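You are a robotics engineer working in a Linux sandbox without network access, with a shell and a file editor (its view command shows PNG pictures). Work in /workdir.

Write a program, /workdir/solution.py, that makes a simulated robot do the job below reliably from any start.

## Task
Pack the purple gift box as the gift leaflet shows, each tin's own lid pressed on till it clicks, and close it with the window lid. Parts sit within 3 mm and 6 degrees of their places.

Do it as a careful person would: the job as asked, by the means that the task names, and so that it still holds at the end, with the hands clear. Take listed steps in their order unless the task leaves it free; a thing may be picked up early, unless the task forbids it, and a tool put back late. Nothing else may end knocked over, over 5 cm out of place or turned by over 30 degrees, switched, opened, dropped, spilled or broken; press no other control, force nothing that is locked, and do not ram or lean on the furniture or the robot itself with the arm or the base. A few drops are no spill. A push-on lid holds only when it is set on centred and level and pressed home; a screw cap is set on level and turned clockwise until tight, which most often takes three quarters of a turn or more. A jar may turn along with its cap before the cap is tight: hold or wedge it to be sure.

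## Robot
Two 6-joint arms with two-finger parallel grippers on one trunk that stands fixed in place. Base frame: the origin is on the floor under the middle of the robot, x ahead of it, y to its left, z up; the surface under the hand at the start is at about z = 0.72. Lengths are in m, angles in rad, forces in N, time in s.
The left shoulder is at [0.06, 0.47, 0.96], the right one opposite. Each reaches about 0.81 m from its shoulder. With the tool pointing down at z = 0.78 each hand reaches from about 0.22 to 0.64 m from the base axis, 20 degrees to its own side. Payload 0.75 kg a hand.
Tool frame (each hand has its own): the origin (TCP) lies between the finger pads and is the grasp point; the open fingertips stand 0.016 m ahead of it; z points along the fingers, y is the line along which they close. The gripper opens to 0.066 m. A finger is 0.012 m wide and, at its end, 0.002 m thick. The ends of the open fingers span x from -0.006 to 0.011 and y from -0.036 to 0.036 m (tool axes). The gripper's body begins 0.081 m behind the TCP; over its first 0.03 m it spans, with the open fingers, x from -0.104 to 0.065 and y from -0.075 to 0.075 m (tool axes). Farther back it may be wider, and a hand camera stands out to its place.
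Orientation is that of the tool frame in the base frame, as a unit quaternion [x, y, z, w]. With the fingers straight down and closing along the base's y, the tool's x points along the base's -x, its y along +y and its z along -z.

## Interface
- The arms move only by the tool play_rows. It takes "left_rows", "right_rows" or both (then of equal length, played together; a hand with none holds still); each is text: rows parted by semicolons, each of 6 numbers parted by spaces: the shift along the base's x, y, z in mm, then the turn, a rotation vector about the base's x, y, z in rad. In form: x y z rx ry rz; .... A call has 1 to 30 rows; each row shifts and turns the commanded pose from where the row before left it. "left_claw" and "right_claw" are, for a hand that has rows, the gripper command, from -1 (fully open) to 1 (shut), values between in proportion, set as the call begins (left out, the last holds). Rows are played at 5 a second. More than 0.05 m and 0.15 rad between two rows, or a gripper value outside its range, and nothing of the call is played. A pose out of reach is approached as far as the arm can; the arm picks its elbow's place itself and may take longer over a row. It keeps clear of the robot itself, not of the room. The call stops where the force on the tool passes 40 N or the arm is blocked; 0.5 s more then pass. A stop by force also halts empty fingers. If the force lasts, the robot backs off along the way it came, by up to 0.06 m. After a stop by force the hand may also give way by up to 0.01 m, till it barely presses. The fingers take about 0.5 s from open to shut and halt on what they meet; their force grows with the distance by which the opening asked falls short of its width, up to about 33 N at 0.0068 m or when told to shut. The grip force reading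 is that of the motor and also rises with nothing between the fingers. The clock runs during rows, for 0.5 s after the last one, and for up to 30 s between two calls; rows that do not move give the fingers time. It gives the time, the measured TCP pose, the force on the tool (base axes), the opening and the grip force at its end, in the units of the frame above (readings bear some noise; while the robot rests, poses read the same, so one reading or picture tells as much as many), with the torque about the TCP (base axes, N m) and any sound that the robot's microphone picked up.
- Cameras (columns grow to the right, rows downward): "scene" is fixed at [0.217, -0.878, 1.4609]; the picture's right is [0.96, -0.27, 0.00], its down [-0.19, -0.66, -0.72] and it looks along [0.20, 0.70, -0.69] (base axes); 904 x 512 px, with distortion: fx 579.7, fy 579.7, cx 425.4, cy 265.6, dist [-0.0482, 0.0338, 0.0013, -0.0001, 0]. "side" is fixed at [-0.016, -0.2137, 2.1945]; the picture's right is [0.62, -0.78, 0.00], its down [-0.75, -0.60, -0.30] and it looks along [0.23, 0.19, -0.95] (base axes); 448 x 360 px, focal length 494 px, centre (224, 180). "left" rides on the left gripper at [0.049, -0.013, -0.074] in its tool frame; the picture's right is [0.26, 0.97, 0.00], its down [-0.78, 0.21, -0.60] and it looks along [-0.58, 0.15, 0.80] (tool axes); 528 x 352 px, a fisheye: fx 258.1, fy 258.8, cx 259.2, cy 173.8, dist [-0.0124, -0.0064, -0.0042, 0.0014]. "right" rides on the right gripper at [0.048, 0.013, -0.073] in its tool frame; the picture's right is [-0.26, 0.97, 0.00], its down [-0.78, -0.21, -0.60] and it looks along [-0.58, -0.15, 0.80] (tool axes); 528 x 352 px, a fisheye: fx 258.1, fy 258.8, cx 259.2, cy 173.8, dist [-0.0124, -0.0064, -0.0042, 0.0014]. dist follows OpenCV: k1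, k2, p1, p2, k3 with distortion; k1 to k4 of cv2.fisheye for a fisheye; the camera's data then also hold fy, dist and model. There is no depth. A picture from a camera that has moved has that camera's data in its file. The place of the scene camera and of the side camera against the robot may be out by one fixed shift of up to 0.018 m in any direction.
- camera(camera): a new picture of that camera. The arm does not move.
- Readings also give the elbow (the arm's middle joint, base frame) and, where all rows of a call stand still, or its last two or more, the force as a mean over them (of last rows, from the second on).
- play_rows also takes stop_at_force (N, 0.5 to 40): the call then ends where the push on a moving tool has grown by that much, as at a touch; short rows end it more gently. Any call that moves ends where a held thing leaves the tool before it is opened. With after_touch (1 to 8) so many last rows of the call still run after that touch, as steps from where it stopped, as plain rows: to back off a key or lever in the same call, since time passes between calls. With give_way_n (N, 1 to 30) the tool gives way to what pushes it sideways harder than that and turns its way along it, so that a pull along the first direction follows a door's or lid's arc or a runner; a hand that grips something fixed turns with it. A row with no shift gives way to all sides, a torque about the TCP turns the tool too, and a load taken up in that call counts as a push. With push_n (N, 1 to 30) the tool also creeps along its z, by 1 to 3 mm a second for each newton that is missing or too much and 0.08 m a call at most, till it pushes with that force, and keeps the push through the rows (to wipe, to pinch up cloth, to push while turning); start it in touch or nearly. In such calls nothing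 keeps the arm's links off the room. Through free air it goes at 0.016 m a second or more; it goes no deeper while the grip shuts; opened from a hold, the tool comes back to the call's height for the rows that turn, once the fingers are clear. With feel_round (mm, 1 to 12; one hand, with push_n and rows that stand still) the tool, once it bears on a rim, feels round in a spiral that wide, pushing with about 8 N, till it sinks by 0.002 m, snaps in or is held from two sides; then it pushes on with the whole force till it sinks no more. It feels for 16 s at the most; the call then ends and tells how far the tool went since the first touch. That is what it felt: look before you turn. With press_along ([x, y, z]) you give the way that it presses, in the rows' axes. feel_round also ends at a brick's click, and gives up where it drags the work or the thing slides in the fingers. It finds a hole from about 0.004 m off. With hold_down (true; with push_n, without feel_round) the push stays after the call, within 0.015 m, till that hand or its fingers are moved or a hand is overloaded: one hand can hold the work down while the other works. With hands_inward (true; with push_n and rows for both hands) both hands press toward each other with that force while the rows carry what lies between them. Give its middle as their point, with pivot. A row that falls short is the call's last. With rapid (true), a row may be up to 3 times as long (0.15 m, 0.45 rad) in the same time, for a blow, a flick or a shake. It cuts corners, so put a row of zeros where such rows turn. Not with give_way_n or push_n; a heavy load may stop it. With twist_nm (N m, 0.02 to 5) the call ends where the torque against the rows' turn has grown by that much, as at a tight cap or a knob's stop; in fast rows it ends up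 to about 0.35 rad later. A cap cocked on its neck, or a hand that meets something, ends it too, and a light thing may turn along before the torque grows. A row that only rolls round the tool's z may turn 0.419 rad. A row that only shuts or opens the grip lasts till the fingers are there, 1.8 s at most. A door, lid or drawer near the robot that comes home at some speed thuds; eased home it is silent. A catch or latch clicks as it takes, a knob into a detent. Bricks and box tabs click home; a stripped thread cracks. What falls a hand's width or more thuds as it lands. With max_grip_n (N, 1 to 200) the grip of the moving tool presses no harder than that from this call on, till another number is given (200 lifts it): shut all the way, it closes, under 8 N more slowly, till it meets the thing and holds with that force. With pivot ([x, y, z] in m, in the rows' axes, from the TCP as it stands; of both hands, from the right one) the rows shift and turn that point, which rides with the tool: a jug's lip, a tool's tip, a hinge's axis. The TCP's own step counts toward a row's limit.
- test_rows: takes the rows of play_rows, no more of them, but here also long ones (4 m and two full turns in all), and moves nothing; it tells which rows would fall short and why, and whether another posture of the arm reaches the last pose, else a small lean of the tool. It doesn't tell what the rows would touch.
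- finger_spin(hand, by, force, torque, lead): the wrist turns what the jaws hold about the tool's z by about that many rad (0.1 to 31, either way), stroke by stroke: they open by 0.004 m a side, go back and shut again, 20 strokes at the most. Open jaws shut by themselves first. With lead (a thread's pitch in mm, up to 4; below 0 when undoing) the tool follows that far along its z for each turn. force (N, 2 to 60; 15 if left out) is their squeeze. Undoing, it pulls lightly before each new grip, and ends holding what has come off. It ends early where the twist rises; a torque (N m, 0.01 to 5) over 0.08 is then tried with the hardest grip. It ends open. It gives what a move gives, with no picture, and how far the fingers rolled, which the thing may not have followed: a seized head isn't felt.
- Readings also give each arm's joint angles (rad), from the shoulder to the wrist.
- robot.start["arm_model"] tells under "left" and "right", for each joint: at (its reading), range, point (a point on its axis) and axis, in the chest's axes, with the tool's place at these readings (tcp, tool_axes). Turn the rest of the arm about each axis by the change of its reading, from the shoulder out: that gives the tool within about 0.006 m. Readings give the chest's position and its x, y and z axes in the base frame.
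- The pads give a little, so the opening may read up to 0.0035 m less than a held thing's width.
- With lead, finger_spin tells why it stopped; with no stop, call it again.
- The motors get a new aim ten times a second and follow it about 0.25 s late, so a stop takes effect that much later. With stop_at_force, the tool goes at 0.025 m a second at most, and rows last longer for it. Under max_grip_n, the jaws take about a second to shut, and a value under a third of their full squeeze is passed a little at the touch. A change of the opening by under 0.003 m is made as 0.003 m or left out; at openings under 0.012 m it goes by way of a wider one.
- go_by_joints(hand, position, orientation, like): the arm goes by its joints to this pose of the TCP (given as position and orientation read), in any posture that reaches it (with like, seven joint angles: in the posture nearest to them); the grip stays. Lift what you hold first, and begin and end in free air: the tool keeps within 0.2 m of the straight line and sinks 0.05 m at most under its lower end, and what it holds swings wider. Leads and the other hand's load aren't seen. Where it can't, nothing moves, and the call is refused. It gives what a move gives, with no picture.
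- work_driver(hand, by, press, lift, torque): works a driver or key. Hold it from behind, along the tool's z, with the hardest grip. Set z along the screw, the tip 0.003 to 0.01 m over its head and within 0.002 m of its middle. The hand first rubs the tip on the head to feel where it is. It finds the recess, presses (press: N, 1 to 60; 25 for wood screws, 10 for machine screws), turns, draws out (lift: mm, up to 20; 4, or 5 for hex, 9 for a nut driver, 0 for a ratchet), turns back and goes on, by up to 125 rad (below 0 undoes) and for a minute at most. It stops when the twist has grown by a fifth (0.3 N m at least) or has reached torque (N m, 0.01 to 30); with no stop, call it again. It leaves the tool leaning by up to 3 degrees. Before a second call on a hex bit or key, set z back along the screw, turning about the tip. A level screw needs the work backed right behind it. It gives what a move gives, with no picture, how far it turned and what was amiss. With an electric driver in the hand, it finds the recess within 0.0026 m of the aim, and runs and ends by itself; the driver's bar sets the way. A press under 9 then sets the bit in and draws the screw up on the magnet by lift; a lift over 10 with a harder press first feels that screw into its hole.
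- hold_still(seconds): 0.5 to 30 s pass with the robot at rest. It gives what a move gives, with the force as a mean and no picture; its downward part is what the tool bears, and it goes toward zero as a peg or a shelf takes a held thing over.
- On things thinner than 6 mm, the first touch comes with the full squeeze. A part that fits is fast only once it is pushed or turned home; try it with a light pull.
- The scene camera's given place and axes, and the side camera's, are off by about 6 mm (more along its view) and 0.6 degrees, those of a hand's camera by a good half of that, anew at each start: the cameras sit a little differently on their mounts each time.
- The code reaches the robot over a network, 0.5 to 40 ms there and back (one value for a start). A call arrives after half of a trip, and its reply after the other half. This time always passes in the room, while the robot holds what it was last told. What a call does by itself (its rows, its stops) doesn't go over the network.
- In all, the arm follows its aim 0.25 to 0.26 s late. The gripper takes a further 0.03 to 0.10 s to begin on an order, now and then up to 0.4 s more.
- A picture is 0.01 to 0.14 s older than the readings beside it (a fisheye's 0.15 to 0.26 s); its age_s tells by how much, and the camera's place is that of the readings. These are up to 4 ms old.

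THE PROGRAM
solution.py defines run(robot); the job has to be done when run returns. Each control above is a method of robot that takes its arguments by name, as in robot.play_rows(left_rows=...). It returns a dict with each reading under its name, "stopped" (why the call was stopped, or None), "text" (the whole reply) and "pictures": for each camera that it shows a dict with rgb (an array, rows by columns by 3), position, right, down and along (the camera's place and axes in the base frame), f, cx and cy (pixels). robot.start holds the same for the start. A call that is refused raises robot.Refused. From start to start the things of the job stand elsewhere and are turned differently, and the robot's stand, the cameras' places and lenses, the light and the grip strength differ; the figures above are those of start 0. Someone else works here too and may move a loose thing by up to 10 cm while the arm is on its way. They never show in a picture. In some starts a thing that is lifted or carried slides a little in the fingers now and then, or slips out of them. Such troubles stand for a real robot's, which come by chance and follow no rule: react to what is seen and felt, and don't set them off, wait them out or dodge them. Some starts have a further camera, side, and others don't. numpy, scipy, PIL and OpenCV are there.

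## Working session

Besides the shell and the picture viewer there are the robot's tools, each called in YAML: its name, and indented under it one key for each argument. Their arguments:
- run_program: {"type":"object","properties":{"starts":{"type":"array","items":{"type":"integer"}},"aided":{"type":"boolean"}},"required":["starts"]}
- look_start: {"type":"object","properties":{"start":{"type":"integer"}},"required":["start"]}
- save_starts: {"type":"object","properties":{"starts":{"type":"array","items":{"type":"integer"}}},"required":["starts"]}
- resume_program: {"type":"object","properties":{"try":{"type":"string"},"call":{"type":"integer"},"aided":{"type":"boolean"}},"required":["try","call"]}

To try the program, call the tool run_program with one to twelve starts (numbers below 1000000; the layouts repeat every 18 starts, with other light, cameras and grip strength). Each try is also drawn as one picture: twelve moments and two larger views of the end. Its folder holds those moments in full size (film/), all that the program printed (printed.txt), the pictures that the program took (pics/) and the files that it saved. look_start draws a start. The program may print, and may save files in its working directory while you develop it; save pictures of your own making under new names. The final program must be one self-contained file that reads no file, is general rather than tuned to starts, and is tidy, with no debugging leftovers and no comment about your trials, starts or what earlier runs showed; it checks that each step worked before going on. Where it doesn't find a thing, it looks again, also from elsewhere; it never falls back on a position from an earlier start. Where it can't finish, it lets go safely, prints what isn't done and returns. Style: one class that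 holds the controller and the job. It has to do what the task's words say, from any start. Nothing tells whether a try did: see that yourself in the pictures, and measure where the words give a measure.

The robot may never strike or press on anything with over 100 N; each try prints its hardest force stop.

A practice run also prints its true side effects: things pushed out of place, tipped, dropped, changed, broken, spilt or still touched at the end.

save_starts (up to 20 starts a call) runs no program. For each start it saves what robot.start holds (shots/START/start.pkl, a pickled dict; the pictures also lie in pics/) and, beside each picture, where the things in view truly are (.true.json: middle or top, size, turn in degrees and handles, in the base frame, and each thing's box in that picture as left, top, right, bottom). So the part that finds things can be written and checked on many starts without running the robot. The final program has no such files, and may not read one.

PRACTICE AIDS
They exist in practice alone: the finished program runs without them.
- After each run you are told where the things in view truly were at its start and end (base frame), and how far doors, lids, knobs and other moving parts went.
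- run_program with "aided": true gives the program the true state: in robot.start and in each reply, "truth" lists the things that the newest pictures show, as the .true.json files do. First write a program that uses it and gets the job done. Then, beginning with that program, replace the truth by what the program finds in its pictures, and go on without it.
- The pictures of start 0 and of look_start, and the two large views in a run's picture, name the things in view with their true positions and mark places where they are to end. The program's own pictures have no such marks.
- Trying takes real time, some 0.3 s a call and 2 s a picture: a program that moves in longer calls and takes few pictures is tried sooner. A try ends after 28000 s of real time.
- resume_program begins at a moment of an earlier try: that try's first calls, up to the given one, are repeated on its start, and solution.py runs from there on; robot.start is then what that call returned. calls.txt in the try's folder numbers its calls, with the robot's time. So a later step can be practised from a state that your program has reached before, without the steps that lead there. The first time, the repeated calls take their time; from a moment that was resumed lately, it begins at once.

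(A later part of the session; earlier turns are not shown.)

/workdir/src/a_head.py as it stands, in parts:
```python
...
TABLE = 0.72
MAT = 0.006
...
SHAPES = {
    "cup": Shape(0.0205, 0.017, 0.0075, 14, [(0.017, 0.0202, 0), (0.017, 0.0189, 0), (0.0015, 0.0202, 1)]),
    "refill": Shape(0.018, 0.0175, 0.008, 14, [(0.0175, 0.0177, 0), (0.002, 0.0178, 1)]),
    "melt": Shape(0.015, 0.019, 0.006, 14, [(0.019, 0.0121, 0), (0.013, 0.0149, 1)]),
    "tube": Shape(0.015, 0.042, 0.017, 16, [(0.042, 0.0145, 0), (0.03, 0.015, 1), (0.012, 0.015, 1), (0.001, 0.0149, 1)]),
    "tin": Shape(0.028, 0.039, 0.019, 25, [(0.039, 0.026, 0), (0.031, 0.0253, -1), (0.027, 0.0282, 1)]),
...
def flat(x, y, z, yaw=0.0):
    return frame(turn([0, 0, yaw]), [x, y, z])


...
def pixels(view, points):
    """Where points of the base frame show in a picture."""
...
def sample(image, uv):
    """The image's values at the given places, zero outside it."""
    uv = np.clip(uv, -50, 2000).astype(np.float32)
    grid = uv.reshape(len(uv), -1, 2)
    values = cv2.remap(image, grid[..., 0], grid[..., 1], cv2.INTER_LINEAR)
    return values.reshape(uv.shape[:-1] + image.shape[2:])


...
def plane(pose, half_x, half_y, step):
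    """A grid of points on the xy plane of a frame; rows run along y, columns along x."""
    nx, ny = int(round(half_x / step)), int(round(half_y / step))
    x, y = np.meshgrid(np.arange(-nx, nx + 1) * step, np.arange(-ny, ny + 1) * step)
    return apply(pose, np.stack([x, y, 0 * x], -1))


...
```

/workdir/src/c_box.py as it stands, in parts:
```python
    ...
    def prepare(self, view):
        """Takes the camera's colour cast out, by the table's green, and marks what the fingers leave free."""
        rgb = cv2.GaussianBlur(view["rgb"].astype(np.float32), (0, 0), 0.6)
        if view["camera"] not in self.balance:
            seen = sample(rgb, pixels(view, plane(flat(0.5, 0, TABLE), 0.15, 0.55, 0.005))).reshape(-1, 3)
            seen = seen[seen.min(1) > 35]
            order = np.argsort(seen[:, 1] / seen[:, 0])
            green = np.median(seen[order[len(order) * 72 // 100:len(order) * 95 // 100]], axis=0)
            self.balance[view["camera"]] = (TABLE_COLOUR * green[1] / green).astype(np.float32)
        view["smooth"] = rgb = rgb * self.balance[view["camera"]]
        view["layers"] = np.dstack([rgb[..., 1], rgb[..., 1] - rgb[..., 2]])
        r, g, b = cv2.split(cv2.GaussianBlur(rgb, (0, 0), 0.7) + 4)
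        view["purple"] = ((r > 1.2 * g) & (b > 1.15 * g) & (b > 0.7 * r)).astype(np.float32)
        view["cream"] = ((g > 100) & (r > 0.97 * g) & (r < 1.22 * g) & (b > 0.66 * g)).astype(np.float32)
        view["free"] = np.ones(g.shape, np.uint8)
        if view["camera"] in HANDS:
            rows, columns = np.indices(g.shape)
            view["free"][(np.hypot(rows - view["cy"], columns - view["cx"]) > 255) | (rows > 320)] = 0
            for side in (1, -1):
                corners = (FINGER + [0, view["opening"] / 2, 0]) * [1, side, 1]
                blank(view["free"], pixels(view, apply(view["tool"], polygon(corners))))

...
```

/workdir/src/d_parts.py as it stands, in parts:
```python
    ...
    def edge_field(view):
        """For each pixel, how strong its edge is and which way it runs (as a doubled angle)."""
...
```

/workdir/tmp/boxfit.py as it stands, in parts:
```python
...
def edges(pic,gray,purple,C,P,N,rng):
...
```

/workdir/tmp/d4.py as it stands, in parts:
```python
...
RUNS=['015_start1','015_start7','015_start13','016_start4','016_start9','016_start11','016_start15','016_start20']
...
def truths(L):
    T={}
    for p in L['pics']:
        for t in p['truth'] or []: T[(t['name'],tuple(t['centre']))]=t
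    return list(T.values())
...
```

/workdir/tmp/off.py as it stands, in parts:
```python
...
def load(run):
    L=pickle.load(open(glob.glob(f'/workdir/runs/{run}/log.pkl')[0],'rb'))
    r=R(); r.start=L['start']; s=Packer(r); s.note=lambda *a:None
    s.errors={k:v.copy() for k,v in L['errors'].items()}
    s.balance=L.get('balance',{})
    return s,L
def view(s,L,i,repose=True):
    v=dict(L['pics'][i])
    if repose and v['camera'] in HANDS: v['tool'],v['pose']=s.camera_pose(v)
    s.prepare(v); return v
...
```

```bash
cd /workdir && cat src/x6.py src/x7.py src/x8.py; cat tmp/off.py tmp/d4.py tmp/show.py
```

```text
def bodies(s,*more): return [(p['shape'],s.box@p['seat']) for p in s.parts if p.get('seat') is not None]+list(more)
def refit(s,v,*more,wide=False):
    g=s.box
    if wide: sc,g=s.search_box(v,s.box[:3,3],0.12,yaw_of(s.box)+np.arange(-8,9)*0.05)
    B,info,n,m=s.fit_edges(v,s.box_edges,g,firmness([.005,.005,.001,.004,.004,.02]),(6,4,3,2,2),bodies(s,*more))
    s.note('  box',n,m,difference(B,s.box)*1000); s.box=flat(*B[:2,3],INSERT,yaw_of(B))
    for p in s.parts:
        if p.get('seat') is not None: p['pose']=s.box@p['seat']
    return B
def sink(s,h,depth,step=0.003,lag=0.002,force=None):
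    start=s.tool(h); aim,q0=s.aim[h],s.joints_for(h,start); drop=0
    while drop<depth:
        drop+=step if force is None else np.clip((force-s.reading[h+'_force'][2])/6000,0.0008,0.003)
        if not s.play(h,[aim+s.joints_for(h,lifted(start,-drop))-q0]*2): break
        d=(s.tool(h)[:3,3]-start[:3,3]); s.note('   sink %.1f'%(drop*1000),d*1000,s.reading[h+'_force'],s.reading[h+'_opening'])
        if force is None and -d[2]<drop-lag: break
        if force is not None and s.reading[h+'_force'][2]>force: break
    return -d[2]
def pick(s,h,part,yaw,lean):
    sh=part['shape']; s.tag='pre '+part['name']
    s.grip(h,s.gape(sh),200,1)
    for k in range(3):
        G=s.grasp_pose(sh,part['pose'],yaw,lean); s.travel(h,lifted(G,sh.height-sh.tips+0.018),0.83 if k==0 else 0)
        P,sc,share=s.measure_part(s.look(h),sh,apply(part['pose'],sh.height*UP),0.02); d=P[:3,3]-part['pose'][:3,3]
        s.note('seen',d*1000,'foot %.1f tilt %.1f sc %.2f %.2f'%((P[2,3]-TABLE)*1000,np.degrees(np.arccos(P[2,2])),sc,share))
        if sc<0.3: return None
        P=flat(*apply(P,sh.height*UP)[:2],P[2,3])
        part['pose']=P
        if np.linalg.norm(d)<0.004: break
    G=s.grasp_pose(sh,P,yaw,lean)
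    s.follow(h,s.line(h,lifted(G,sh.height-sh.tips+0.004)),stride=0.01,rest=1)
    s.follow(h,s.line(h,G),stride=0.005,rest=1); s.note('at grasp',difference(G,s.tool(h))*1000,s.reading[h+'_force'])
    w=s.grip(h,0,sh.grip,6); held=inverse(s.tool(h))@P; s.note('grip',w,s.reading[h+'_grasp_force'],'held',held[:3,3]*1000)
    held[1,3]=0; s.tag='gripped '+part['name']
    H,sc,share=s.measure_held(s.look(h),sh,held); s.pics[-1]['part']=s.tool(h)@H; s.note('held0',difference(H,held)*1000,'%.2f %.2f'%(sc,share))
    s.follow(h,s.line(h,lifted(s.tool(h),0.03)),stride=0.015)
    return H
def place(s,h,part,held,target,rim,press=False):
    sh=part['shape']; cost,P=s.plan_release(h,part,held,s.box@target); rel=inverse(s.box)@P; s.tag='hover '+part['name']
    s.travel(h,lifted(P@inverse(held),rim+0.022),0.83)
    v=s.look(h); H,sc,share=s.measure_held(v,sh,held); s.pics[-1]['part']=v['tool']@H
    s.note('cost %.2f held'%cost,difference(H,held)*1000,'%.2f %.2f'%(sc,share))
    B=refit(s,v,(sh,v['tool']@H))
    P=B@rel; P[:3,:3]=(s.box@rel)[:3,:3]; G=P@inverse(H)
    for dz in(rim+0.010,rim-0.001):
        s.follow(h,s.line(h,lifted(G,dz)),stride=0.003,rest=1,learn=dz>rim)
        e=((s.tool(h)@H)[:3,3]-P[:3,3]-[0,0,rim])*1000; s.note('  dz %.0f'%((dz-rim)*1000),'err',e,'r %.1f'%np.hypot(*e[:2]),'F',s.reading[h+'_force'][2])
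    sink(s,h,0.03 if press else 0.014,force=32 if press else None)
    s.tag='down '+part['name']; v=s.look(h); H2,sc,share=s.measure_held(v,sh,H); s.pics[-1]['part']=v['tool']@H2; s.note('slip',difference(H2,H)*1000,'%.2f %.2f'%(sc,share),'at',((v['tool']@H2)[:3,3]-P[:3,3])*1000)
    if press: s.follow(h,[s.joints(h)],learn=False,rest=1)
    s.grip(h,2*sh.radius+0.005,200,4); s.follow(h,s.line(h,lifted(s.tool(h),0.045)),stride=0.015,rest=2)
    s.tag='after '+part['name']; v=s.look(h); part['seat']=target; B=refit(s,v)
    sc,Q=s.match_part(v,sh,[B@target],[0],8); Q,share=s.fit_part(v,sh,Q,Q,firmness([.01,.01,.003,.08,.08,.001],lever=sh.height*UP)); s.pics[-1]['part']=Q
    s.note('RESULT',part['name'],difference(Q,B@target)*1000,'%.2f %.2f'%(sc,share),[(t['foot_top_z'],t['tilt']) for t in s.things(part['name'])])
    off=apply(inverse(B@target),apply(Q,sh.height*UP))[:2]; part['seat']=target@flat(*np.clip(off,-.001,.001),0)
def drag(s,h,goal):
    opts=[]; obs=np.array([r for r in s.obstacles() if r[2]>0.003])
    for p,o in zip(*rectangle(.1053,.0803,0.002,7)):
        if abs(p[0])>.09 and abs(p[1])>.07: continue
        for flip in(1,-1):
            for lean in(0,.2):
                a=attitude(np.arctan2(o[1],o[0])+flip*np.pi/2,lean); rel=frame(a,p-TIP*a[:,2])
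                opts.append((max(s.hindrance(h,B@rel,0.016,obs) for B in(s.box,goal))+lean,len(opts),rel))
    c,_,rel=min(opts); s.note('drag cost',c,rel[:3,3]); s.tag='drag'
    s.grip(h,0.016,200,1); s.travel(h,lifted(s.box@rel,0.03),0.83); B=refit(s,s.look(h))
    s.follow(h,s.line(h,lifted(B@rel,0.012)),stride=0.01,rest=1); s.follow(h,s.line(h,B@rel),stride=0.004,rest=1); s.look(h)
    s.note('pinch',s.grip(h,0,25,6),s.reading[h+'_force']); s.look(h); rel=inverse(s.box)@s.tool(h); d=difference(goal,s.box)
    s.follow(h,[s.joints_for(h,lifted(nudged(s.box,d*k/10)@rel,0.0015)) for k in range(1,11)],stride=0.01,rest=1); s.note('dragged',difference(goal@rel,s.tool(h))*1000,s.reading[h+'_force'],s.reading[h+'_opening']); s.look(h)
    s.grip(h,0.016,200,4); s.follow(h,s.line(h,lifted(s.tool(h),0.05)),stride=0.015,rest=1); s.box=goal; refit(s,s.look(h),wide=True)
def cover(s,h,C):
    s.tag='cover'; bel=firmness([.02,.02,.003,.03,.03,.1])
    s.travel(h,s.viewpoint(h,C[:3,3],0.2,0,0),0.88)
    C1,info,n,m=s.fit_edges(s.look(h),s.cover_edges,C,bel,(16,12,8,5,3,2,2)); s.note('cover',n,m,difference(C1,C)*1000); C=C1; s.pics[-1]['cover']=C
    T=s.box@flat(0,0,FLANGE[2]+COVER[2]); opts=[]
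    for flip in(0,np.pi):
      for flip2 in(0,np.pi):
        for lean in(0,.15,.3,.45,.6):
            a=attitude(flip,lean); rel=frame(a,0.010*UP-(TIP-0.006)*a[:,2])
            opts.append((lean+100*max(0,0.015-min(s.slack(h,C@rel),s.slack(h,lifted(T@flat(0,0,0,flip2)@rel,0.03)))),len(opts),rel,flip2))
    c,_,rel,flip2=min(opts); s.note('cover cost',c,flip2)
    s.grip(h,0.04,200,1); s.travel(h,lifted(C@rel,0.035),0.86)
    C1,info,n,m=s.fit_edges(s.look(h),s.cover_edges,C,firmness([.003,.003,.002,.01,.01,.02]),(6,4,3,2,2)); s.note('cover',n,m,difference(C1,C)*1000); C=C1; s.pics[-1]['cover']=C
    s.follow(h,s.line(h,lifted(C@rel,0.015)),stride=0.01,rest=1); s.follow(h,s.line(h,C@rel),stride=0.004,rest=1)
    s.note('knot',s.grip(h,0,30,6),s.reading[h+'_force']); H=inverse(s.tool(h))@C
    def held(H):
        v=s.look(h); Q,info,n,m=s.fit_edges(v,s.cover_edges,v['tool']@H,firmness([.004,.002,.002,.02,.05,.03],(v['tool']@H)[:3,:3]),(8,6,4,3,2,2)); s.pics[-1]['cover']=Q
        s.note('held',n,m,difference(inverse(v['tool'])@Q,H)*1000,'sd',np.sqrt(np.diag(np.linalg.inv(info+np.eye(6))))*1000); return inverse(v['tool'])@Q,v
    H,v=held(H); s.follow(h,s.line(h,lifted(s.tool(h),0.06)),stride=0.01,rest=1); s.note('F',s.reading[h+'_force']); H,v=held(H)
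    T=T@flat(0,0,0,flip2); s.travel(h,lifted(T@inverse(H),0.06),0.85); H,v=held(H); B=refit(s,v)
    T=B@flat(0,0,FLANGE[2]+COVER[2],flip2); s.follow(h,s.line(h,lifted(T@inverse(H),0.028)),stride=0.006,rest=1); H,v=held(H); B=refit(s,v)
    T=B@flat(0,0,FLANGE[2]+COVER[2],flip2)
    for dz in(0.02,0.011):
        s.follow(h,s.line(h,lifted(T@inverse(H),dz)),stride=0.003,rest=1,learn=dz>.015); s.note('  dz',dz,difference(s.tool(h)@H,T)*1000,s.reading[h+'_force'])
    sink(s,h,0.02); H,v=held(H); s.note('down',difference(v['tool']@H,T)*1000)
    s.grip(h,0.04,200,4); s.follow(h,s.line(h,lifted(s.tool(h),0.06)),stride=0.015,rest=1)
    v=s.look(h); Q,info,n,m=s.fit_edges(v,s.cover_edges,T,bel,(6,4,3,2,2)); s.pics[-1]['cover']=Q; s.note('closed',n,m,difference(Q,T)*1000)
def job(s):
    T0=list(s.truth)
    b=s.things('box')[0]; s.box=B0=flat(*b['centre'][:2],INSERT,np.radians(b['yaw']))
    s.rebase('left',home('left')); s.rebase('right',home('right'))
    s.tag='calib'; s.calibrate('left'); s.travel('left',home('left'),0.9); h='right'; s.calibrate(h)
    for t in T0:
        if 'box' not in t['name']: s.parts.append(dict(name=t['name'],shape=SHAPES[kind_of(t['name'])],pose=flat(*t['centre'][:2],t['foot_top_z'][0])))
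    for n,xy in(('gold',(.358,-.317)),('silver',(.44,-.305)),('black',(.56,-.33))): s.parts.append(dict(name=n+' lid',shape=SHAPES['lid'],pose=flat(*xy,TABLE+MAT)))
    get=lambda n:[p for p in s.parts if n in p['name']][0]
    drag(s,h,nudged(s.box,np.array([-0.05,-0.01,0,0,0,0.0])))
    for n,i in(('blue',10),('gold gift',0),('black gift',1),('silver gift',2),('gold lid',0),('black lid',1),('silver lid',2)):
        p=get(n); lid='lid' in n
        if lid and get(n.replace('lid','gift')).get('seat') is None: continue
        target=get(n.replace('lid','gift'))['seat']@flat(0,0,0.028) if lid else flat(*POCKETS[i,:2],FLOOR)
        cost,yaw,lean=s.plan_move(h,p,s.box@target); s.note('=====',p['name'],'cost %.2f lean %.2f'%(cost,lean))
        held=pick(s,h,p,yaw,lean)
        if held is not None: place(s,h,p,held,target,0.011 if lid else -FLOOR,lid)
    drag(s,h,nudged(s.box,np.array([-0.025,0.02,0,0,0,0.0])))
    s.travel(h,home(h),0.9)
    cover(s,'left',flat(.547,.313,.7765,0))
    s.travel('left',home('left'),0.9)
def job(s):
    s.errors={'left': np.array([0.00411, 0.0019, -0.00745, -0.03225, -0.03344, -0.031, -0.00164, -0.00109, -0.00407, -0.00195, -0.00227, -0.00208]), 'right': np.array([-0.03336, -0.00572, 0.00037, 0.041, 0.02663, 0.01341, -0.00364, -0.00159, -0.00877, -0.00258, 0.00016, 0.00133])}
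    s.box=flat(0.3806,-0.06405,INSERT,-np.pi/2-0.0332); h='right'; sh=SHAPES['lid']
    s.rebase(h,lifted(s.read_tool(h),0.02)); s.grip(h,0,200,5)
    for i in (0,1,2):
        top=s.box@flat(*POCKETS[i,:2],FLOOR+0.04); tw=top[:2,3]-s.links[h]['shoulder'][:2]
        for lean in (0,.15,.3,.4):
            a=attitude(np.arctan2(tw[1],tw[0]),lean); G=frame(a,top[:3,3]-TIP*a[:,2]+0.006*np.sin(lean)*UP)
            if s.slack(h,G)>0.02: break
        s.tag='press %d'%i; s.travel(h,lifted(G,0.025),0.82); s.look(h)
        s.follow(h,s.line(h,lifted(G,0.008)),stride=0.005,rest=1); s.note('lean',lean,difference(s.tool(h),G)*1000)
        start=s.tool(h); aim,q0=s.aim[h],s.joints_for(h,start); drop=0
        while drop<0.05:
            drop+=np.clip((36-s.reading[h+'_force'][2])/5000,0.001,0.003)
            if not s.play(h,[aim+s.joints_for(h,lifted(start,-drop))-q0]*1): break
            s.note('   sink %.1f'%(drop*1000),difference(s.tool(h),G)[:3]*1000,s.reading[h+'_force'],[k for k in s.reading if not k.startswith(('left','right','chest','clock','text','stopped','truth'))])
            if s.reading[h+'_force'][2]>33: break
        s.look(h)
        s.follow(h,s.line(h,lifted(s.tool(h),0.04)),stride=0.01,rest=1); s.look(h)
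def job(s):
    s.rebase('left',home('left')); s.rebase('right',home('right'))
    s.tag='home'; s.look('left'); s.look('right')
    for h in ('right','left'):
        s.tag='calib'
        if s.box is None: s.find_box(h)
        else: s.revisit_box(h)
        s.calibrate(h); s.note('errors',s.errors[h]*1000,[round(float(np.linalg.norm(s.sighting_miss(x)[0])),1) for x in s.sightings if x['camera']==h], np.array(s.places)*1000)
        if h=='right': s.travel(h,home(h),0.9)
    for h in ('left','right'):
        s.tag='survey'; side=1 if h=='left' else -1
        spots=[(0.32,0.1),(0.45,0.1),(0.58,0.12),(0.65,0.34),(0.52,0.38),(0.39,0.38),(0.26,0.36)]
        for x,y in spots if h=='left' else spots[::-1]:
            t=np.array([x,side*y,TABLE]); tw=t[:2]-s.links[h]['shoulder'][:2]
            G=s.viewpoint(h,t,0.33,-0.6*np.arctan2(tw[1],tw[0])); s.note('slack %.3f lean %.2f'%(s.slack(h,G),tilt_of(G@frame(turn([np.pi,0,0]),[0,0,0]))))
            s.travel(h,G,CRUISE); s.look(h)
        if h=='left': s.travel(h,home(h),0.9)
    s.tag='last'; s.revisit_box('right')
"""offline helper: load a run's log into a Packer"""
import pickle, glob, sys, numpy as np, cv2
sys.path.insert(0,'/workdir/tmp')
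from sheet import sheet
src=''.join(open(f).read() for f in sorted(glob.glob('/workdir/src/[a-m]_*.py')))
exec(compile(src,'packer','exec'),globals())
np.set_printoptions(precision=2,suppress=True,linewidth=200)
class R: pass
def load(run):
    L=pickle.load(open(glob.glob(f'/workdir/runs/{run}/log.pkl')[0],'rb'))
    r=R(); r.start=L['start']; s=Packer(r); s.note=lambda *a:None
    s.errors={k:v.copy() for k,v in L['errors'].items()}
    s.balance=L.get('balance',{})
    return s,L
def view(s,L,i,repose=True):
    v=dict(L['pics'][i])
    if repose and v['camera'] in HANDS: v['tool'],v['pose']=s.camera_pose(v)
    s.prepare(v); return v
def bgr(v): return np.ascontiguousarray(v['rgb'][...,::-1])
def draw(im,v,pts,col=(0,255,0),k=1,closed=True,dots=False):
    uv=(pixels(v,pts)+0.5)*k-0.5
    if dots:
        for p in uv: cv2.circle(im,tuple((p*16).astype(int)),16,col,-1,cv2.LINE_AA,4)
    else: cv2.polylines(im,[(uv*16).astype(np.int32)],closed,col,1,cv2.LINE_AA,4)
from off import *
RUNS=['015_start1','015_start7','015_start13','016_start4','016_start9','016_start11','016_start15','016_start20']
KEY={'cup':'cup','refill':'refill','melt':'melt','tube':'tube','candle':'tin'}
kind_of=lambda n:[KEY[k] for k in KEY if k in n][0]
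def truths(L):
    T={}
    for p in L['pics']:
        for t in p['truth'] or []: T[(t['name'],tuple(t['centre']))]=t
    return list(T.values())
if __name__=='__main__':
  ims=[]
  for run in RUNS:
    s,L=load(run); V=[view(s,L,i) for i,p in enumerate(L['pics']) if p['tag']=='survey']
    step=.0016; grid=plane(flat(0.48,0,TABLE+0.02,-np.pi/2)@frame(turn([np.pi,0,0]),[0,0,0]),0.6,0.3,step)
    acc=np.zeros(grid.shape); best=np.zeros(grid.shape[:2])
    for v in V:
        uv=pixels(v,grid); d=grid-v['pose'][:3,3]; w=-d[...,2]/np.linalg.norm(d,axis=-1)*sample(v['free'],uv); u=w>best; acc[u]=sample(v['smooth'],uv)[u]; best[u]=w[u]
    ims.append(np.clip(acc[...,::-1],0,255).astype(np.uint8))
    B=s_box=flat(*L['places'][-1][:2],INSERT,L['places'][-1][2])
    for cam in HANDS:
        cs=[]
        for i,p in enumerate(L['pics']):
            if p['tag']=='calib' and p['camera']==cam:
                v=view(s,L,i); uv=pixels(v,apply(B,[[x,y,0] for x in(-.051,0,.051) for y in (-.035,)]+[[-.035,.015,0],[.035,.015,0]])); c=sample(v['smooth'],uv)[sample(v['free'],uv)>0]; cs+=list(c)
        cs=np.array(cs); print(run,cam,'cream g',np.percentile(cs[:,1],[10,50,90]).round(),'r/g',np.percentile(cs[:,0]/cs[:,1],[5,50,95]),'b/g',np.percentile(cs[:,2]/cs[:,1],[5,50,95]),s.balance[cam])
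  sheet(ims,'a.png',2,labels=RUNS)
from off import *
import sys
run=sys.argv[1]; L=pickle.load(open(glob.glob(f'/workdir/runs/{run}*/log.pkl')[0],'rb'))
idx=[int(a) for a in sys.argv[2:]]; ims=[]
for i in idx:
    p=L['pics'][i]; im=bgr(p)
    if p['rgb'].mean()<70: im=np.clip(im*(80/p['rgb'].mean()),0,255).astype(np.uint8)
    for sh,P in p.get('marks',[]):
        for h,r,_ in sh: draw(im,p,apply(P,ring(24)*r+h*UP),dots=True)
    if im.shape[1]>528: im=cv2.resize(im,(528,299),interpolation=cv2.INTER_AREA)
    ims.append(im)
sheet(ims,'/workdir/tmp/a.png',min(3,len(ims)),labels=['%d %s'%(i,L['pics'][i]['tag']) for i in idx])
```

```bash
cd /workdir; ls runs tmp; nproc
```

```text
runs:
002_start7
003_start0
004_start1
004_start13
004_start2
005_start0
006_start0
007_start0
007_start16
007_start5
008_start0
009_start0
010_start0
010_start5
011_start5
012_start0
012_start5
013_start0
014_start0
015_start1
015_start13
015_start7
016_start11
016_start15
016_start20
016_start4
016_start9

tmp:
a.png
a1.py
a2.py
a3.py
a4.py
a5.py
a6.py
a7.py
a8.py
a9.py
b.png
b1.py
b2.py
b3.py
b4.py
b5.py
b6.py
b7.py
base.py
boxfit.py
c.png
c1.py
c2.py
c3.py
c4.py
c5.py
c6.py
c7.py
c8.py
c9.py
d1.py
d2.py
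d3.py
d4.py
fr.py
geo.py
kin.py
maps.py
o.png
off.py
pnp.pkl
rect1.py
sheet.py
show.py
tr.py
2
```

```bash
cd /workdir/tmp && python3 d4.py > /dev/null; cat sheet.py; python3 -c "
from off import *
from d4 import *
s,L=load('016_start4')
for t in truths(L): print(t)
print([ (i,p['tag'],p['camera']) for i,p in enumerate(L['pics'])])
"
```

```text
import sys, cv2, numpy as np
def sheet(files, out, cols=2, scale=1.0, labels=None):
    ims=[]
    for i,f in enumerate(files):
        im=cv2.imread(f) if isinstance(f,str) else f
        if scale!=1: im=cv2.resize(im,None,fx=scale,fy=scale,interpolation=cv2.INTER_AREA if scale<1 else cv2.INTER_CUBIC)
        im=im.copy()
        if labels: 
            cv2.putText(im,str(labels[i]),(4,16),0,0.55,(0,0,0),3); cv2.putText(im,str(labels[i]),(4,16),0,0.55,(0,255,255),1)
        ims.append(im)
    h=max(i.shape[0] for i in ims); w=max(i.shape[1] for i in ims)
    rows=(len(ims)+cols-1)//cols
    S=np.zeros((rows*h,cols*w,3),np.uint8)
    for k,im in enumerate(ims):
        S[(k//cols)*h:(k//cols)*h+im.shape[0],(k%cols)*w:(k%cols)*w+im.shape[1]]=im
    cv2.imwrite(out,S)
{'name': 'purple gift box', 'centre': [0.483, -0.048, 0.73], 'size': [0.226, 0.176, 0.02], 'yaw': -162.0, 'tilt': 0, 'foot_top_z': [0.72, 0.74]}
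{'name': 'gold gift candle', 'centre': [0.474, -0.495, 0.739], 'size': [0.056, 0.056, 0.039], 'yaw': 114.0, 'tilt': 0, 'foot_top_z': [0.72, 0.759]}
{'name': 'black gift candle', 'centre': [0.502, -0.384, 0.745], 'size': [0.056, 0.056, 0.039], 'yaw': 82.0, 'tilt': 0, 'foot_top_z': [0.726, 0.765]}
{'name': 'silver gift candle', 'centre': [0.625, -0.44, 0.745], 'size': [0.056, 0.056, 0.039], 'yaw': 13.0, 'tilt': 13, 'foot_top_z': [0.718, 0.771]}
{'name': 'red tea light cup', 'centre': [0.357, 0.384, 0.734], 'size': [0.041, 0.041, 0.017], 'yaw': 158.0, 'tilt': 0, 'foot_top_z': [0.726, 0.743]}
{'name': 'tea light refill', 'centre': [0.438, 0.358, 0.74], 'size': [0.036, 0.036, 0.028], 'yaw': 0.0, 'tilt': 0, 'foot_top_z': [0.726, 0.754]}
{'name': 'red tea light cup', 'centre': [0.369, 0.287, 0.734], 'size': [0.041, 0.041, 0.017], 'yaw': 0.0, 'tilt': 0, 'foot_top_z': [0.726, 0.743]}
{'name': 'tea light refill', 'centre': [0.438, 0.287, 0.74], 'size': [0.036, 0.036, 0.028], 'yaw': 0.0, 'tilt': 0, 'foot_top_z': [0.726, 0.754]}
{'name': 'red tea light cup', 'centre': [0.369, 0.216, 0.734], 'size': [0.041, 0.041, 0.017], 'yaw': 0.0, 'tilt': 0, 'foot_top_z': [0.726, 0.743]}
{'name': 'tea light refill', 'centre': [0.438, 0.216, 0.74], 'size': [0.036, 0.036, 0.028], 'yaw': 0.0, 'tilt': 0, 'foot_top_z': [0.726, 0.754]}
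{'name': 'red tea light cup', 'centre': [0.345, 0.109, 0.733], 'size': [0.041, 0.041, 0.017], 'yaw': 104.0, 'tilt': 14, 'foot_top_z': [0.719, 0.747]}
{'name': 'tea light refill', 'centre': [0.458, 0.13, 0.74], 'size': [0.036, 0.036, 0.028], 'yaw': 51.0, 'tilt': 0, 'foot_top_z': [0.726, 0.754]}
{'name': 'pink wax melt', 'centre': [0.541, -0.225, 0.735], 'size': [0.03, 0.03, 0.019], 'yaw': 0.0, 'tilt': 0, 'foot_top_z': [0.726, 0.745]}
{'name': 'green wax melt', 'centre': [0.473, -0.198, 0.735], 'size': [0.03, 0.03, 0.019], 'yaw': -165.0, 'tilt': 0, 'foot_top_z': [0.726, 0.745]}
{'name': 'orange wax melt', 'centre': [0.709, -0.19, 0.73], 'size': [0.03, 0.03, 0.019], 'yaw': 29.0, 'tilt': 0, 'foot_top_z': [0.72, 0.739]}
{'name': 'blue match tube', 'centre': [0.378, -0.319, 0.747], 'size': [0.03, 0.03, 0.042], 'yaw': 88.0, 'tilt': 0, 'foot_top_z': [0.726, 0.768]}
[(0, 'home', 'left'), (1, 'home', 'right'), (2, 'calib', 'scene'), (3, 'calib', 'right'), (4, 'calib', 'right'), (5, 'calib', 'right'), (6, 'calib', 'right'), (7, 'calib', 'right'), (8, 'calib', 'right'), (9, 'calib', 'right'), (10, 'calib', 'right'), (11, 'calib', 'right'), (12, 'calib', 'right'), (13, 'calib', 'left'), (14, 'calib', 'left'), (15, 'calib', 'left'), (16, 'calib', 'left'), (17, 'calib', 'left'), (18, 'calib', 'left'), (19, 'calib', 'left'), (20, 'calib', 'left'), (21, 'calib', 'left'), (22, 'calib', 'left'), (23, 'survey', 'left'), (24, 'survey', 'left'), (25, 'survey', 'left'), (26, 'survey', 'left'), (27, 'survey', 'left'), (28, 'survey', 'left'), (29, 'survey', 'left'), (30, 'survey', 'right'), (31, 'survey', 'right'), (32, 'survey', 'right'), (33, 'survey', 'right'), (34, 'survey', 'right'), (35, 'survey', 'right'), (36, 'survey', 'right'), (37, 'last', 'right')]
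```

View /workdir/tmp/a.png

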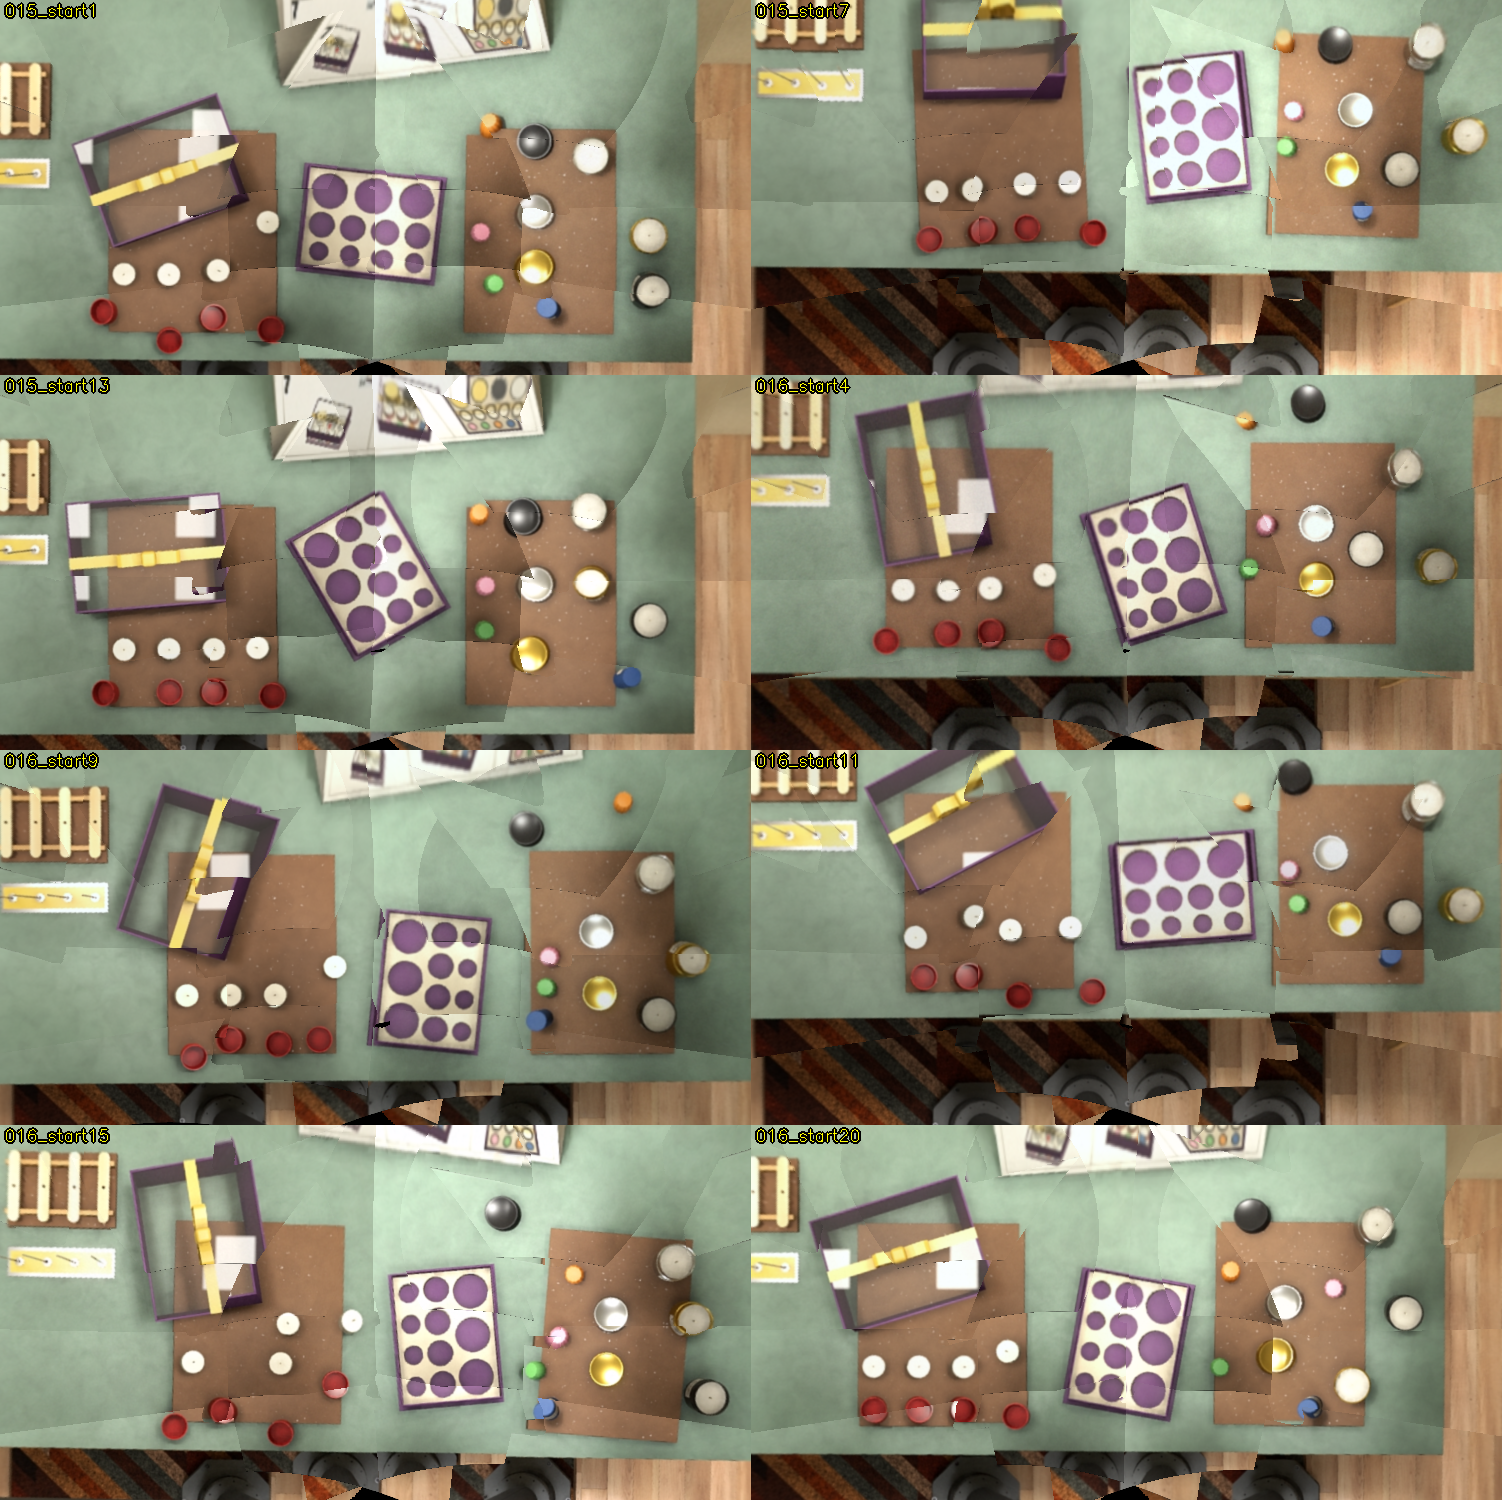

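View /workdir/start0/pics/000_scene.png

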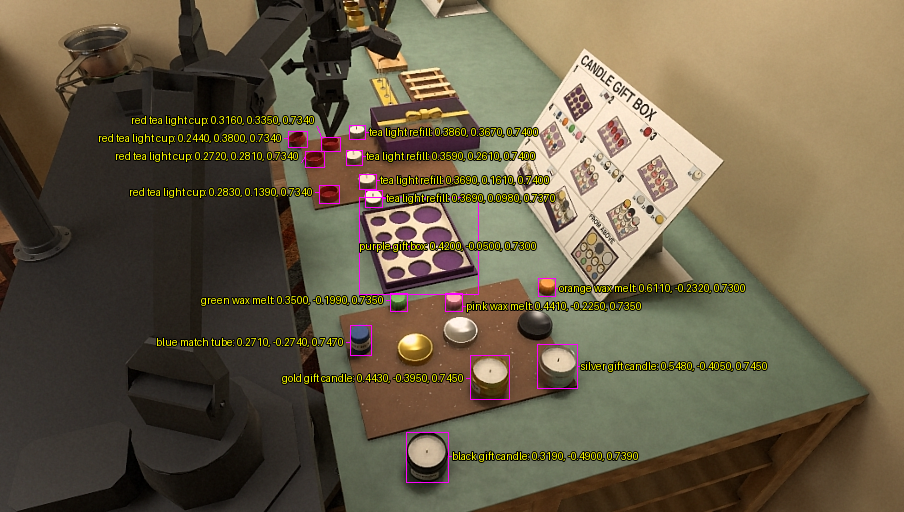

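```bash
cd /workdir/tmp && sed -i 's/(r > 0.97 \* g)/(r > 0.93 * g)/' ../src/c_box.py && cat > e1.py <<'EOF'
from off import *
from d4 import RUNS,truths,kind_of
import time
STEP=0.0015
def fused(s,V,shape):
    full=plane(flat(0.51,0,TABLE+MAT*0.7+shape.height),0.36,0.63,STEP)
    spots=plane(np.eye(4),0.033,0.033,STEP); rad=np.linalg.norm(spots,axis=2); ang=2*np.arctan2(spots[...,1],spots[...,0])
    rim=np.exp(-((rad-shape.edges[0][1])/0.0012)**2); rim/=rim.sum(); disc=(rad<0.75*shape.edges[0][1]).astype(float); disc/=disc.sum()
    acc=np.zeros(full.shape[:2]+(5,),np.float32)
    for v in V:
        near=np.abs(full[...,:2]-v['pose'][:2,3]).max(-1)<0.3; rows,cols=np.where(near.any(1))[0],np.where(near.any(0))[0]
        win=np.s_[rows[0]:rows[-1]+1,cols[0]:cols[-1]+1]; grid=full[win]
        uv=pixels(v,grid); im=sample(v['smooth'],uv); free=sample(v['free'],uv).astype(np.float32)
        f=s.edge_field(dict(smooth=im))
        sc=cv2.filter2D(f[...,0],-1,rim*np.cos(ang))+cv2.filter2D(f[...,1],-1,rim*np.sin(ang))
        d=v['pose'][:3,3]-grid; w=(d[...,2]/np.linalg.norm(d,axis=-1))**6*(cv2.filter2D(free,-1,rim)>0.98)
        acc[win]+=np.dstack([sc,cv2.filter2D(im,-1,disc),np.ones_like(sc)])*w[...,None]
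    return full,acc[...,:4]/np.maximum(acc[...,4:],0.3),acc[...,4]
for run in RUNS[:int(sys.argv[1])]:
    s,L=load(run); V=[view(s,L,i) for i,p in enumerate(L['pics']) if p['tag']=='survey']; T=truths(L); print('==',run); t0=time.time()
    for k,sh in SHAPES.items():
        g,m,w=fused(s,V,sh); sc=m[...,0].copy(); out=[]
        for n in range({'cup':6,'refill':6,'melt':5,'tube':3,'tin':5,'lid':5}[k]):
            i=np.unravel_index(sc.argmax(),sc.shape); xy=g[i][:2]; t=min(T,key=lambda t:np.linalg.norm(xy-t['centre'][:2])); d=np.linalg.norm(xy-t['centre'][:2])
            c=m[i][1:]; out.append('%s %.2f g%d %.2f %.2f'%((t['name'].replace(' gift','').replace('tea light ','')[:8]+'@%d'%(d*1000)) if d<0.025 else '(%.2f,%.2f)'%tuple(xy),sc[i],c[1],c[0]/c[1],c[2]/c[1]))
            sc[np.linalg.norm(g[...,:2]-xy,axis=-1)<0.03]=0
        print(k,' | '.join(out))
    print(time.time()-t0)
EOF
python3 e1.py 3
```

```text
== 015_start1
cup (0.41,-0.02) 0.78 g103 1.39 1.34 | (0.41,0.03) 0.78 g90 1.40 1.36 | refill@0 0.75 g247 1.03 0.93 | (0.42,0.08) 0.75 g83 1.39 1.34 | red cup@1 0.75 g33 4.05 0.93 | red cup@2 0.75 g39 3.63 0.90
refill refill@0 0.91 g247 1.03 0.93 | refill@1 0.89 g250 1.02 0.96 | refill@0 0.89 g245 1.03 0.93 | refill@1 0.86 g234 1.03 0.94 | red cup@1 0.70 g35 4.02 0.93 | red cup@0 0.67 g37 3.75 0.91
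melt pink wax@1 0.79 g197 1.22 1.05 | green wa@0 0.76 g230 0.69 0.60 | orange w@1 0.61 g203 1.20 0.61 | (0.37,-0.01) 0.60 g87 1.40 1.35 | (0.37,0.04) 0.56 g80 1.39 1.33
tube blue mat@2 0.72 g121 0.73 1.47 | (0.37,0.09) 0.61 g113 1.21 1.10 | (0.35,-0.06) 0.61 g111 1.23 1.12
tin (0.45,0.01) 0.90 g91 1.47 1.43 | gold can@2 0.76 g213 1.04 0.89 | silver c@1 0.75 g248 0.99 0.97 | black ca@3 0.74 g209 1.05 0.89 | (0.47,0.07) 0.71 g88 1.39 1.33
lid (0.47,0.00) 0.86 g109 1.43 1.40 | (0.46,-0.07) 0.84 g108 1.41 1.38 | gold can@6 0.83 g215 1.04 0.89 | (0.47,0.07) 0.82 g87 1.42 1.38 | (0.44,-0.26) 0.77 g159 1.04 0.89
6.4446094036102295
== 015_start7
cup refill@3 0.76 g246 1.00 0.98 | red cup@4 0.72 g55 2.57 0.94 | (0.50,-0.10) 0.72 g126 1.34 1.28 | red cup@3 0.71 g56 2.41 0.94 | refill@4 0.71 g237 1.02 0.95 | red cup@4 0.71 g58 2.78 0.93
refill refill@3 0.88 g246 1.00 0.98 | refill@4 0.85 g239 1.02 0.95 | refill@4 0.82 g233 1.02 0.94 | refill@3 0.80 g229 1.02 0.94 | pink wax@7 0.63 g225 1.05 1.03 | red cup@7 0.60 g59 2.80 0.93
melt pink wax@3 0.83 g253 0.96 1.03 | green wa@5 0.77 g252 0.77 0.67 | (0.72,-0.34) 0.56 g192 1.00 0.96 | (0.49,-0.06) 0.55 g116 1.35 1.28 | (0.54,-0.05) 0.53 g114 1.37 1.29
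tube blue mat@6 0.76 g142 0.80 1.37 | pink wax@9 0.57 g231 1.01 0.99 | (0.50,-0.35) 0.56 g235 0.99 0.94
tin black ca@7 0.76 g218 1.01 0.90 | gold can@8 0.74 g231 1.01 0.91 | (0.69,-0.34) 0.63 g88 1.04 0.93 | silver c@10 0.60 g208 1.01 0.93 | (0.60,-0.37) 0.59 g220 1.01 0.95
lid (0.60,-0.37) 0.78 g215 1.01 0.94 | (0.51,-0.35) 0.77 g211 1.07 0.64 | (0.51,-0.15) 0.76 g121 1.42 1.38 | (0.58,-0.15) 0.74 g121 1.43 1.37 | gold can@21 0.72 g232 1.01 0.91
6.285985946655273
== 015_start13
cup (0.44,-0.01) 0.79 g104 1.40 1.36 | red cup@1 0.75 g34 3.83 0.90 | red cup@2 0.74 g29 3.91 0.90 | (0.40,-0.04) 0.73 g91 1.41 1.36 | (0.49,0.01) 0.72 g108 1.41 1.36 | refill@1 0.71 g237 1.01 0.94
refill refill@1 0.90 g236 1.01 0.93 | refill@1 0.90 g236 1.01 0.95 | refill@0 0.90 g232 1.01 0.93 | refill@0 0.88 g238 1.02 0.93 | (0.49,0.01) 0.63 g109 1.43 1.38 | (0.44,-0.01) 0.63 g105 1.41 1.37
melt pink wax@3 0.82 g203 1.21 1.06 | orange w@4 0.76 g212 1.20 0.64 | green wa@2 0.75 g202 0.68 0.59 | (0.46,-0.05) 0.56 g96 1.40 1.35 | (0.51,-0.03) 0.51 g112 1.34 1.26
tube blue mat@5 0.68 g90 0.71 1.54 | (0.46,-0.06) 0.62 g109 1.30 1.24 | refill@9 0.54 g217 0.99 0.92
tin gold can@5 0.78 g248 1.02 0.96 | black ca@4 0.78 g206 1.05 0.89 | silver c@3 0.73 g251 1.02 0.98 | (0.44,-0.24) 0.72 g152 1.05 0.89 | (0.33,-0.24) 0.63 g148 1.22 0.42
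lid black ca@6 0.81 g207 1.05 0.89 | (0.44,0.05) 0.80 g91 1.43 1.39 | (0.50,0.08) 0.80 g84 1.49 1.44 | (0.38,0.02) 0.77 g90 1.42 1.39 | (0.44,-0.26) 0.77 g152 1.05 0.89
6.4483020305633545
```

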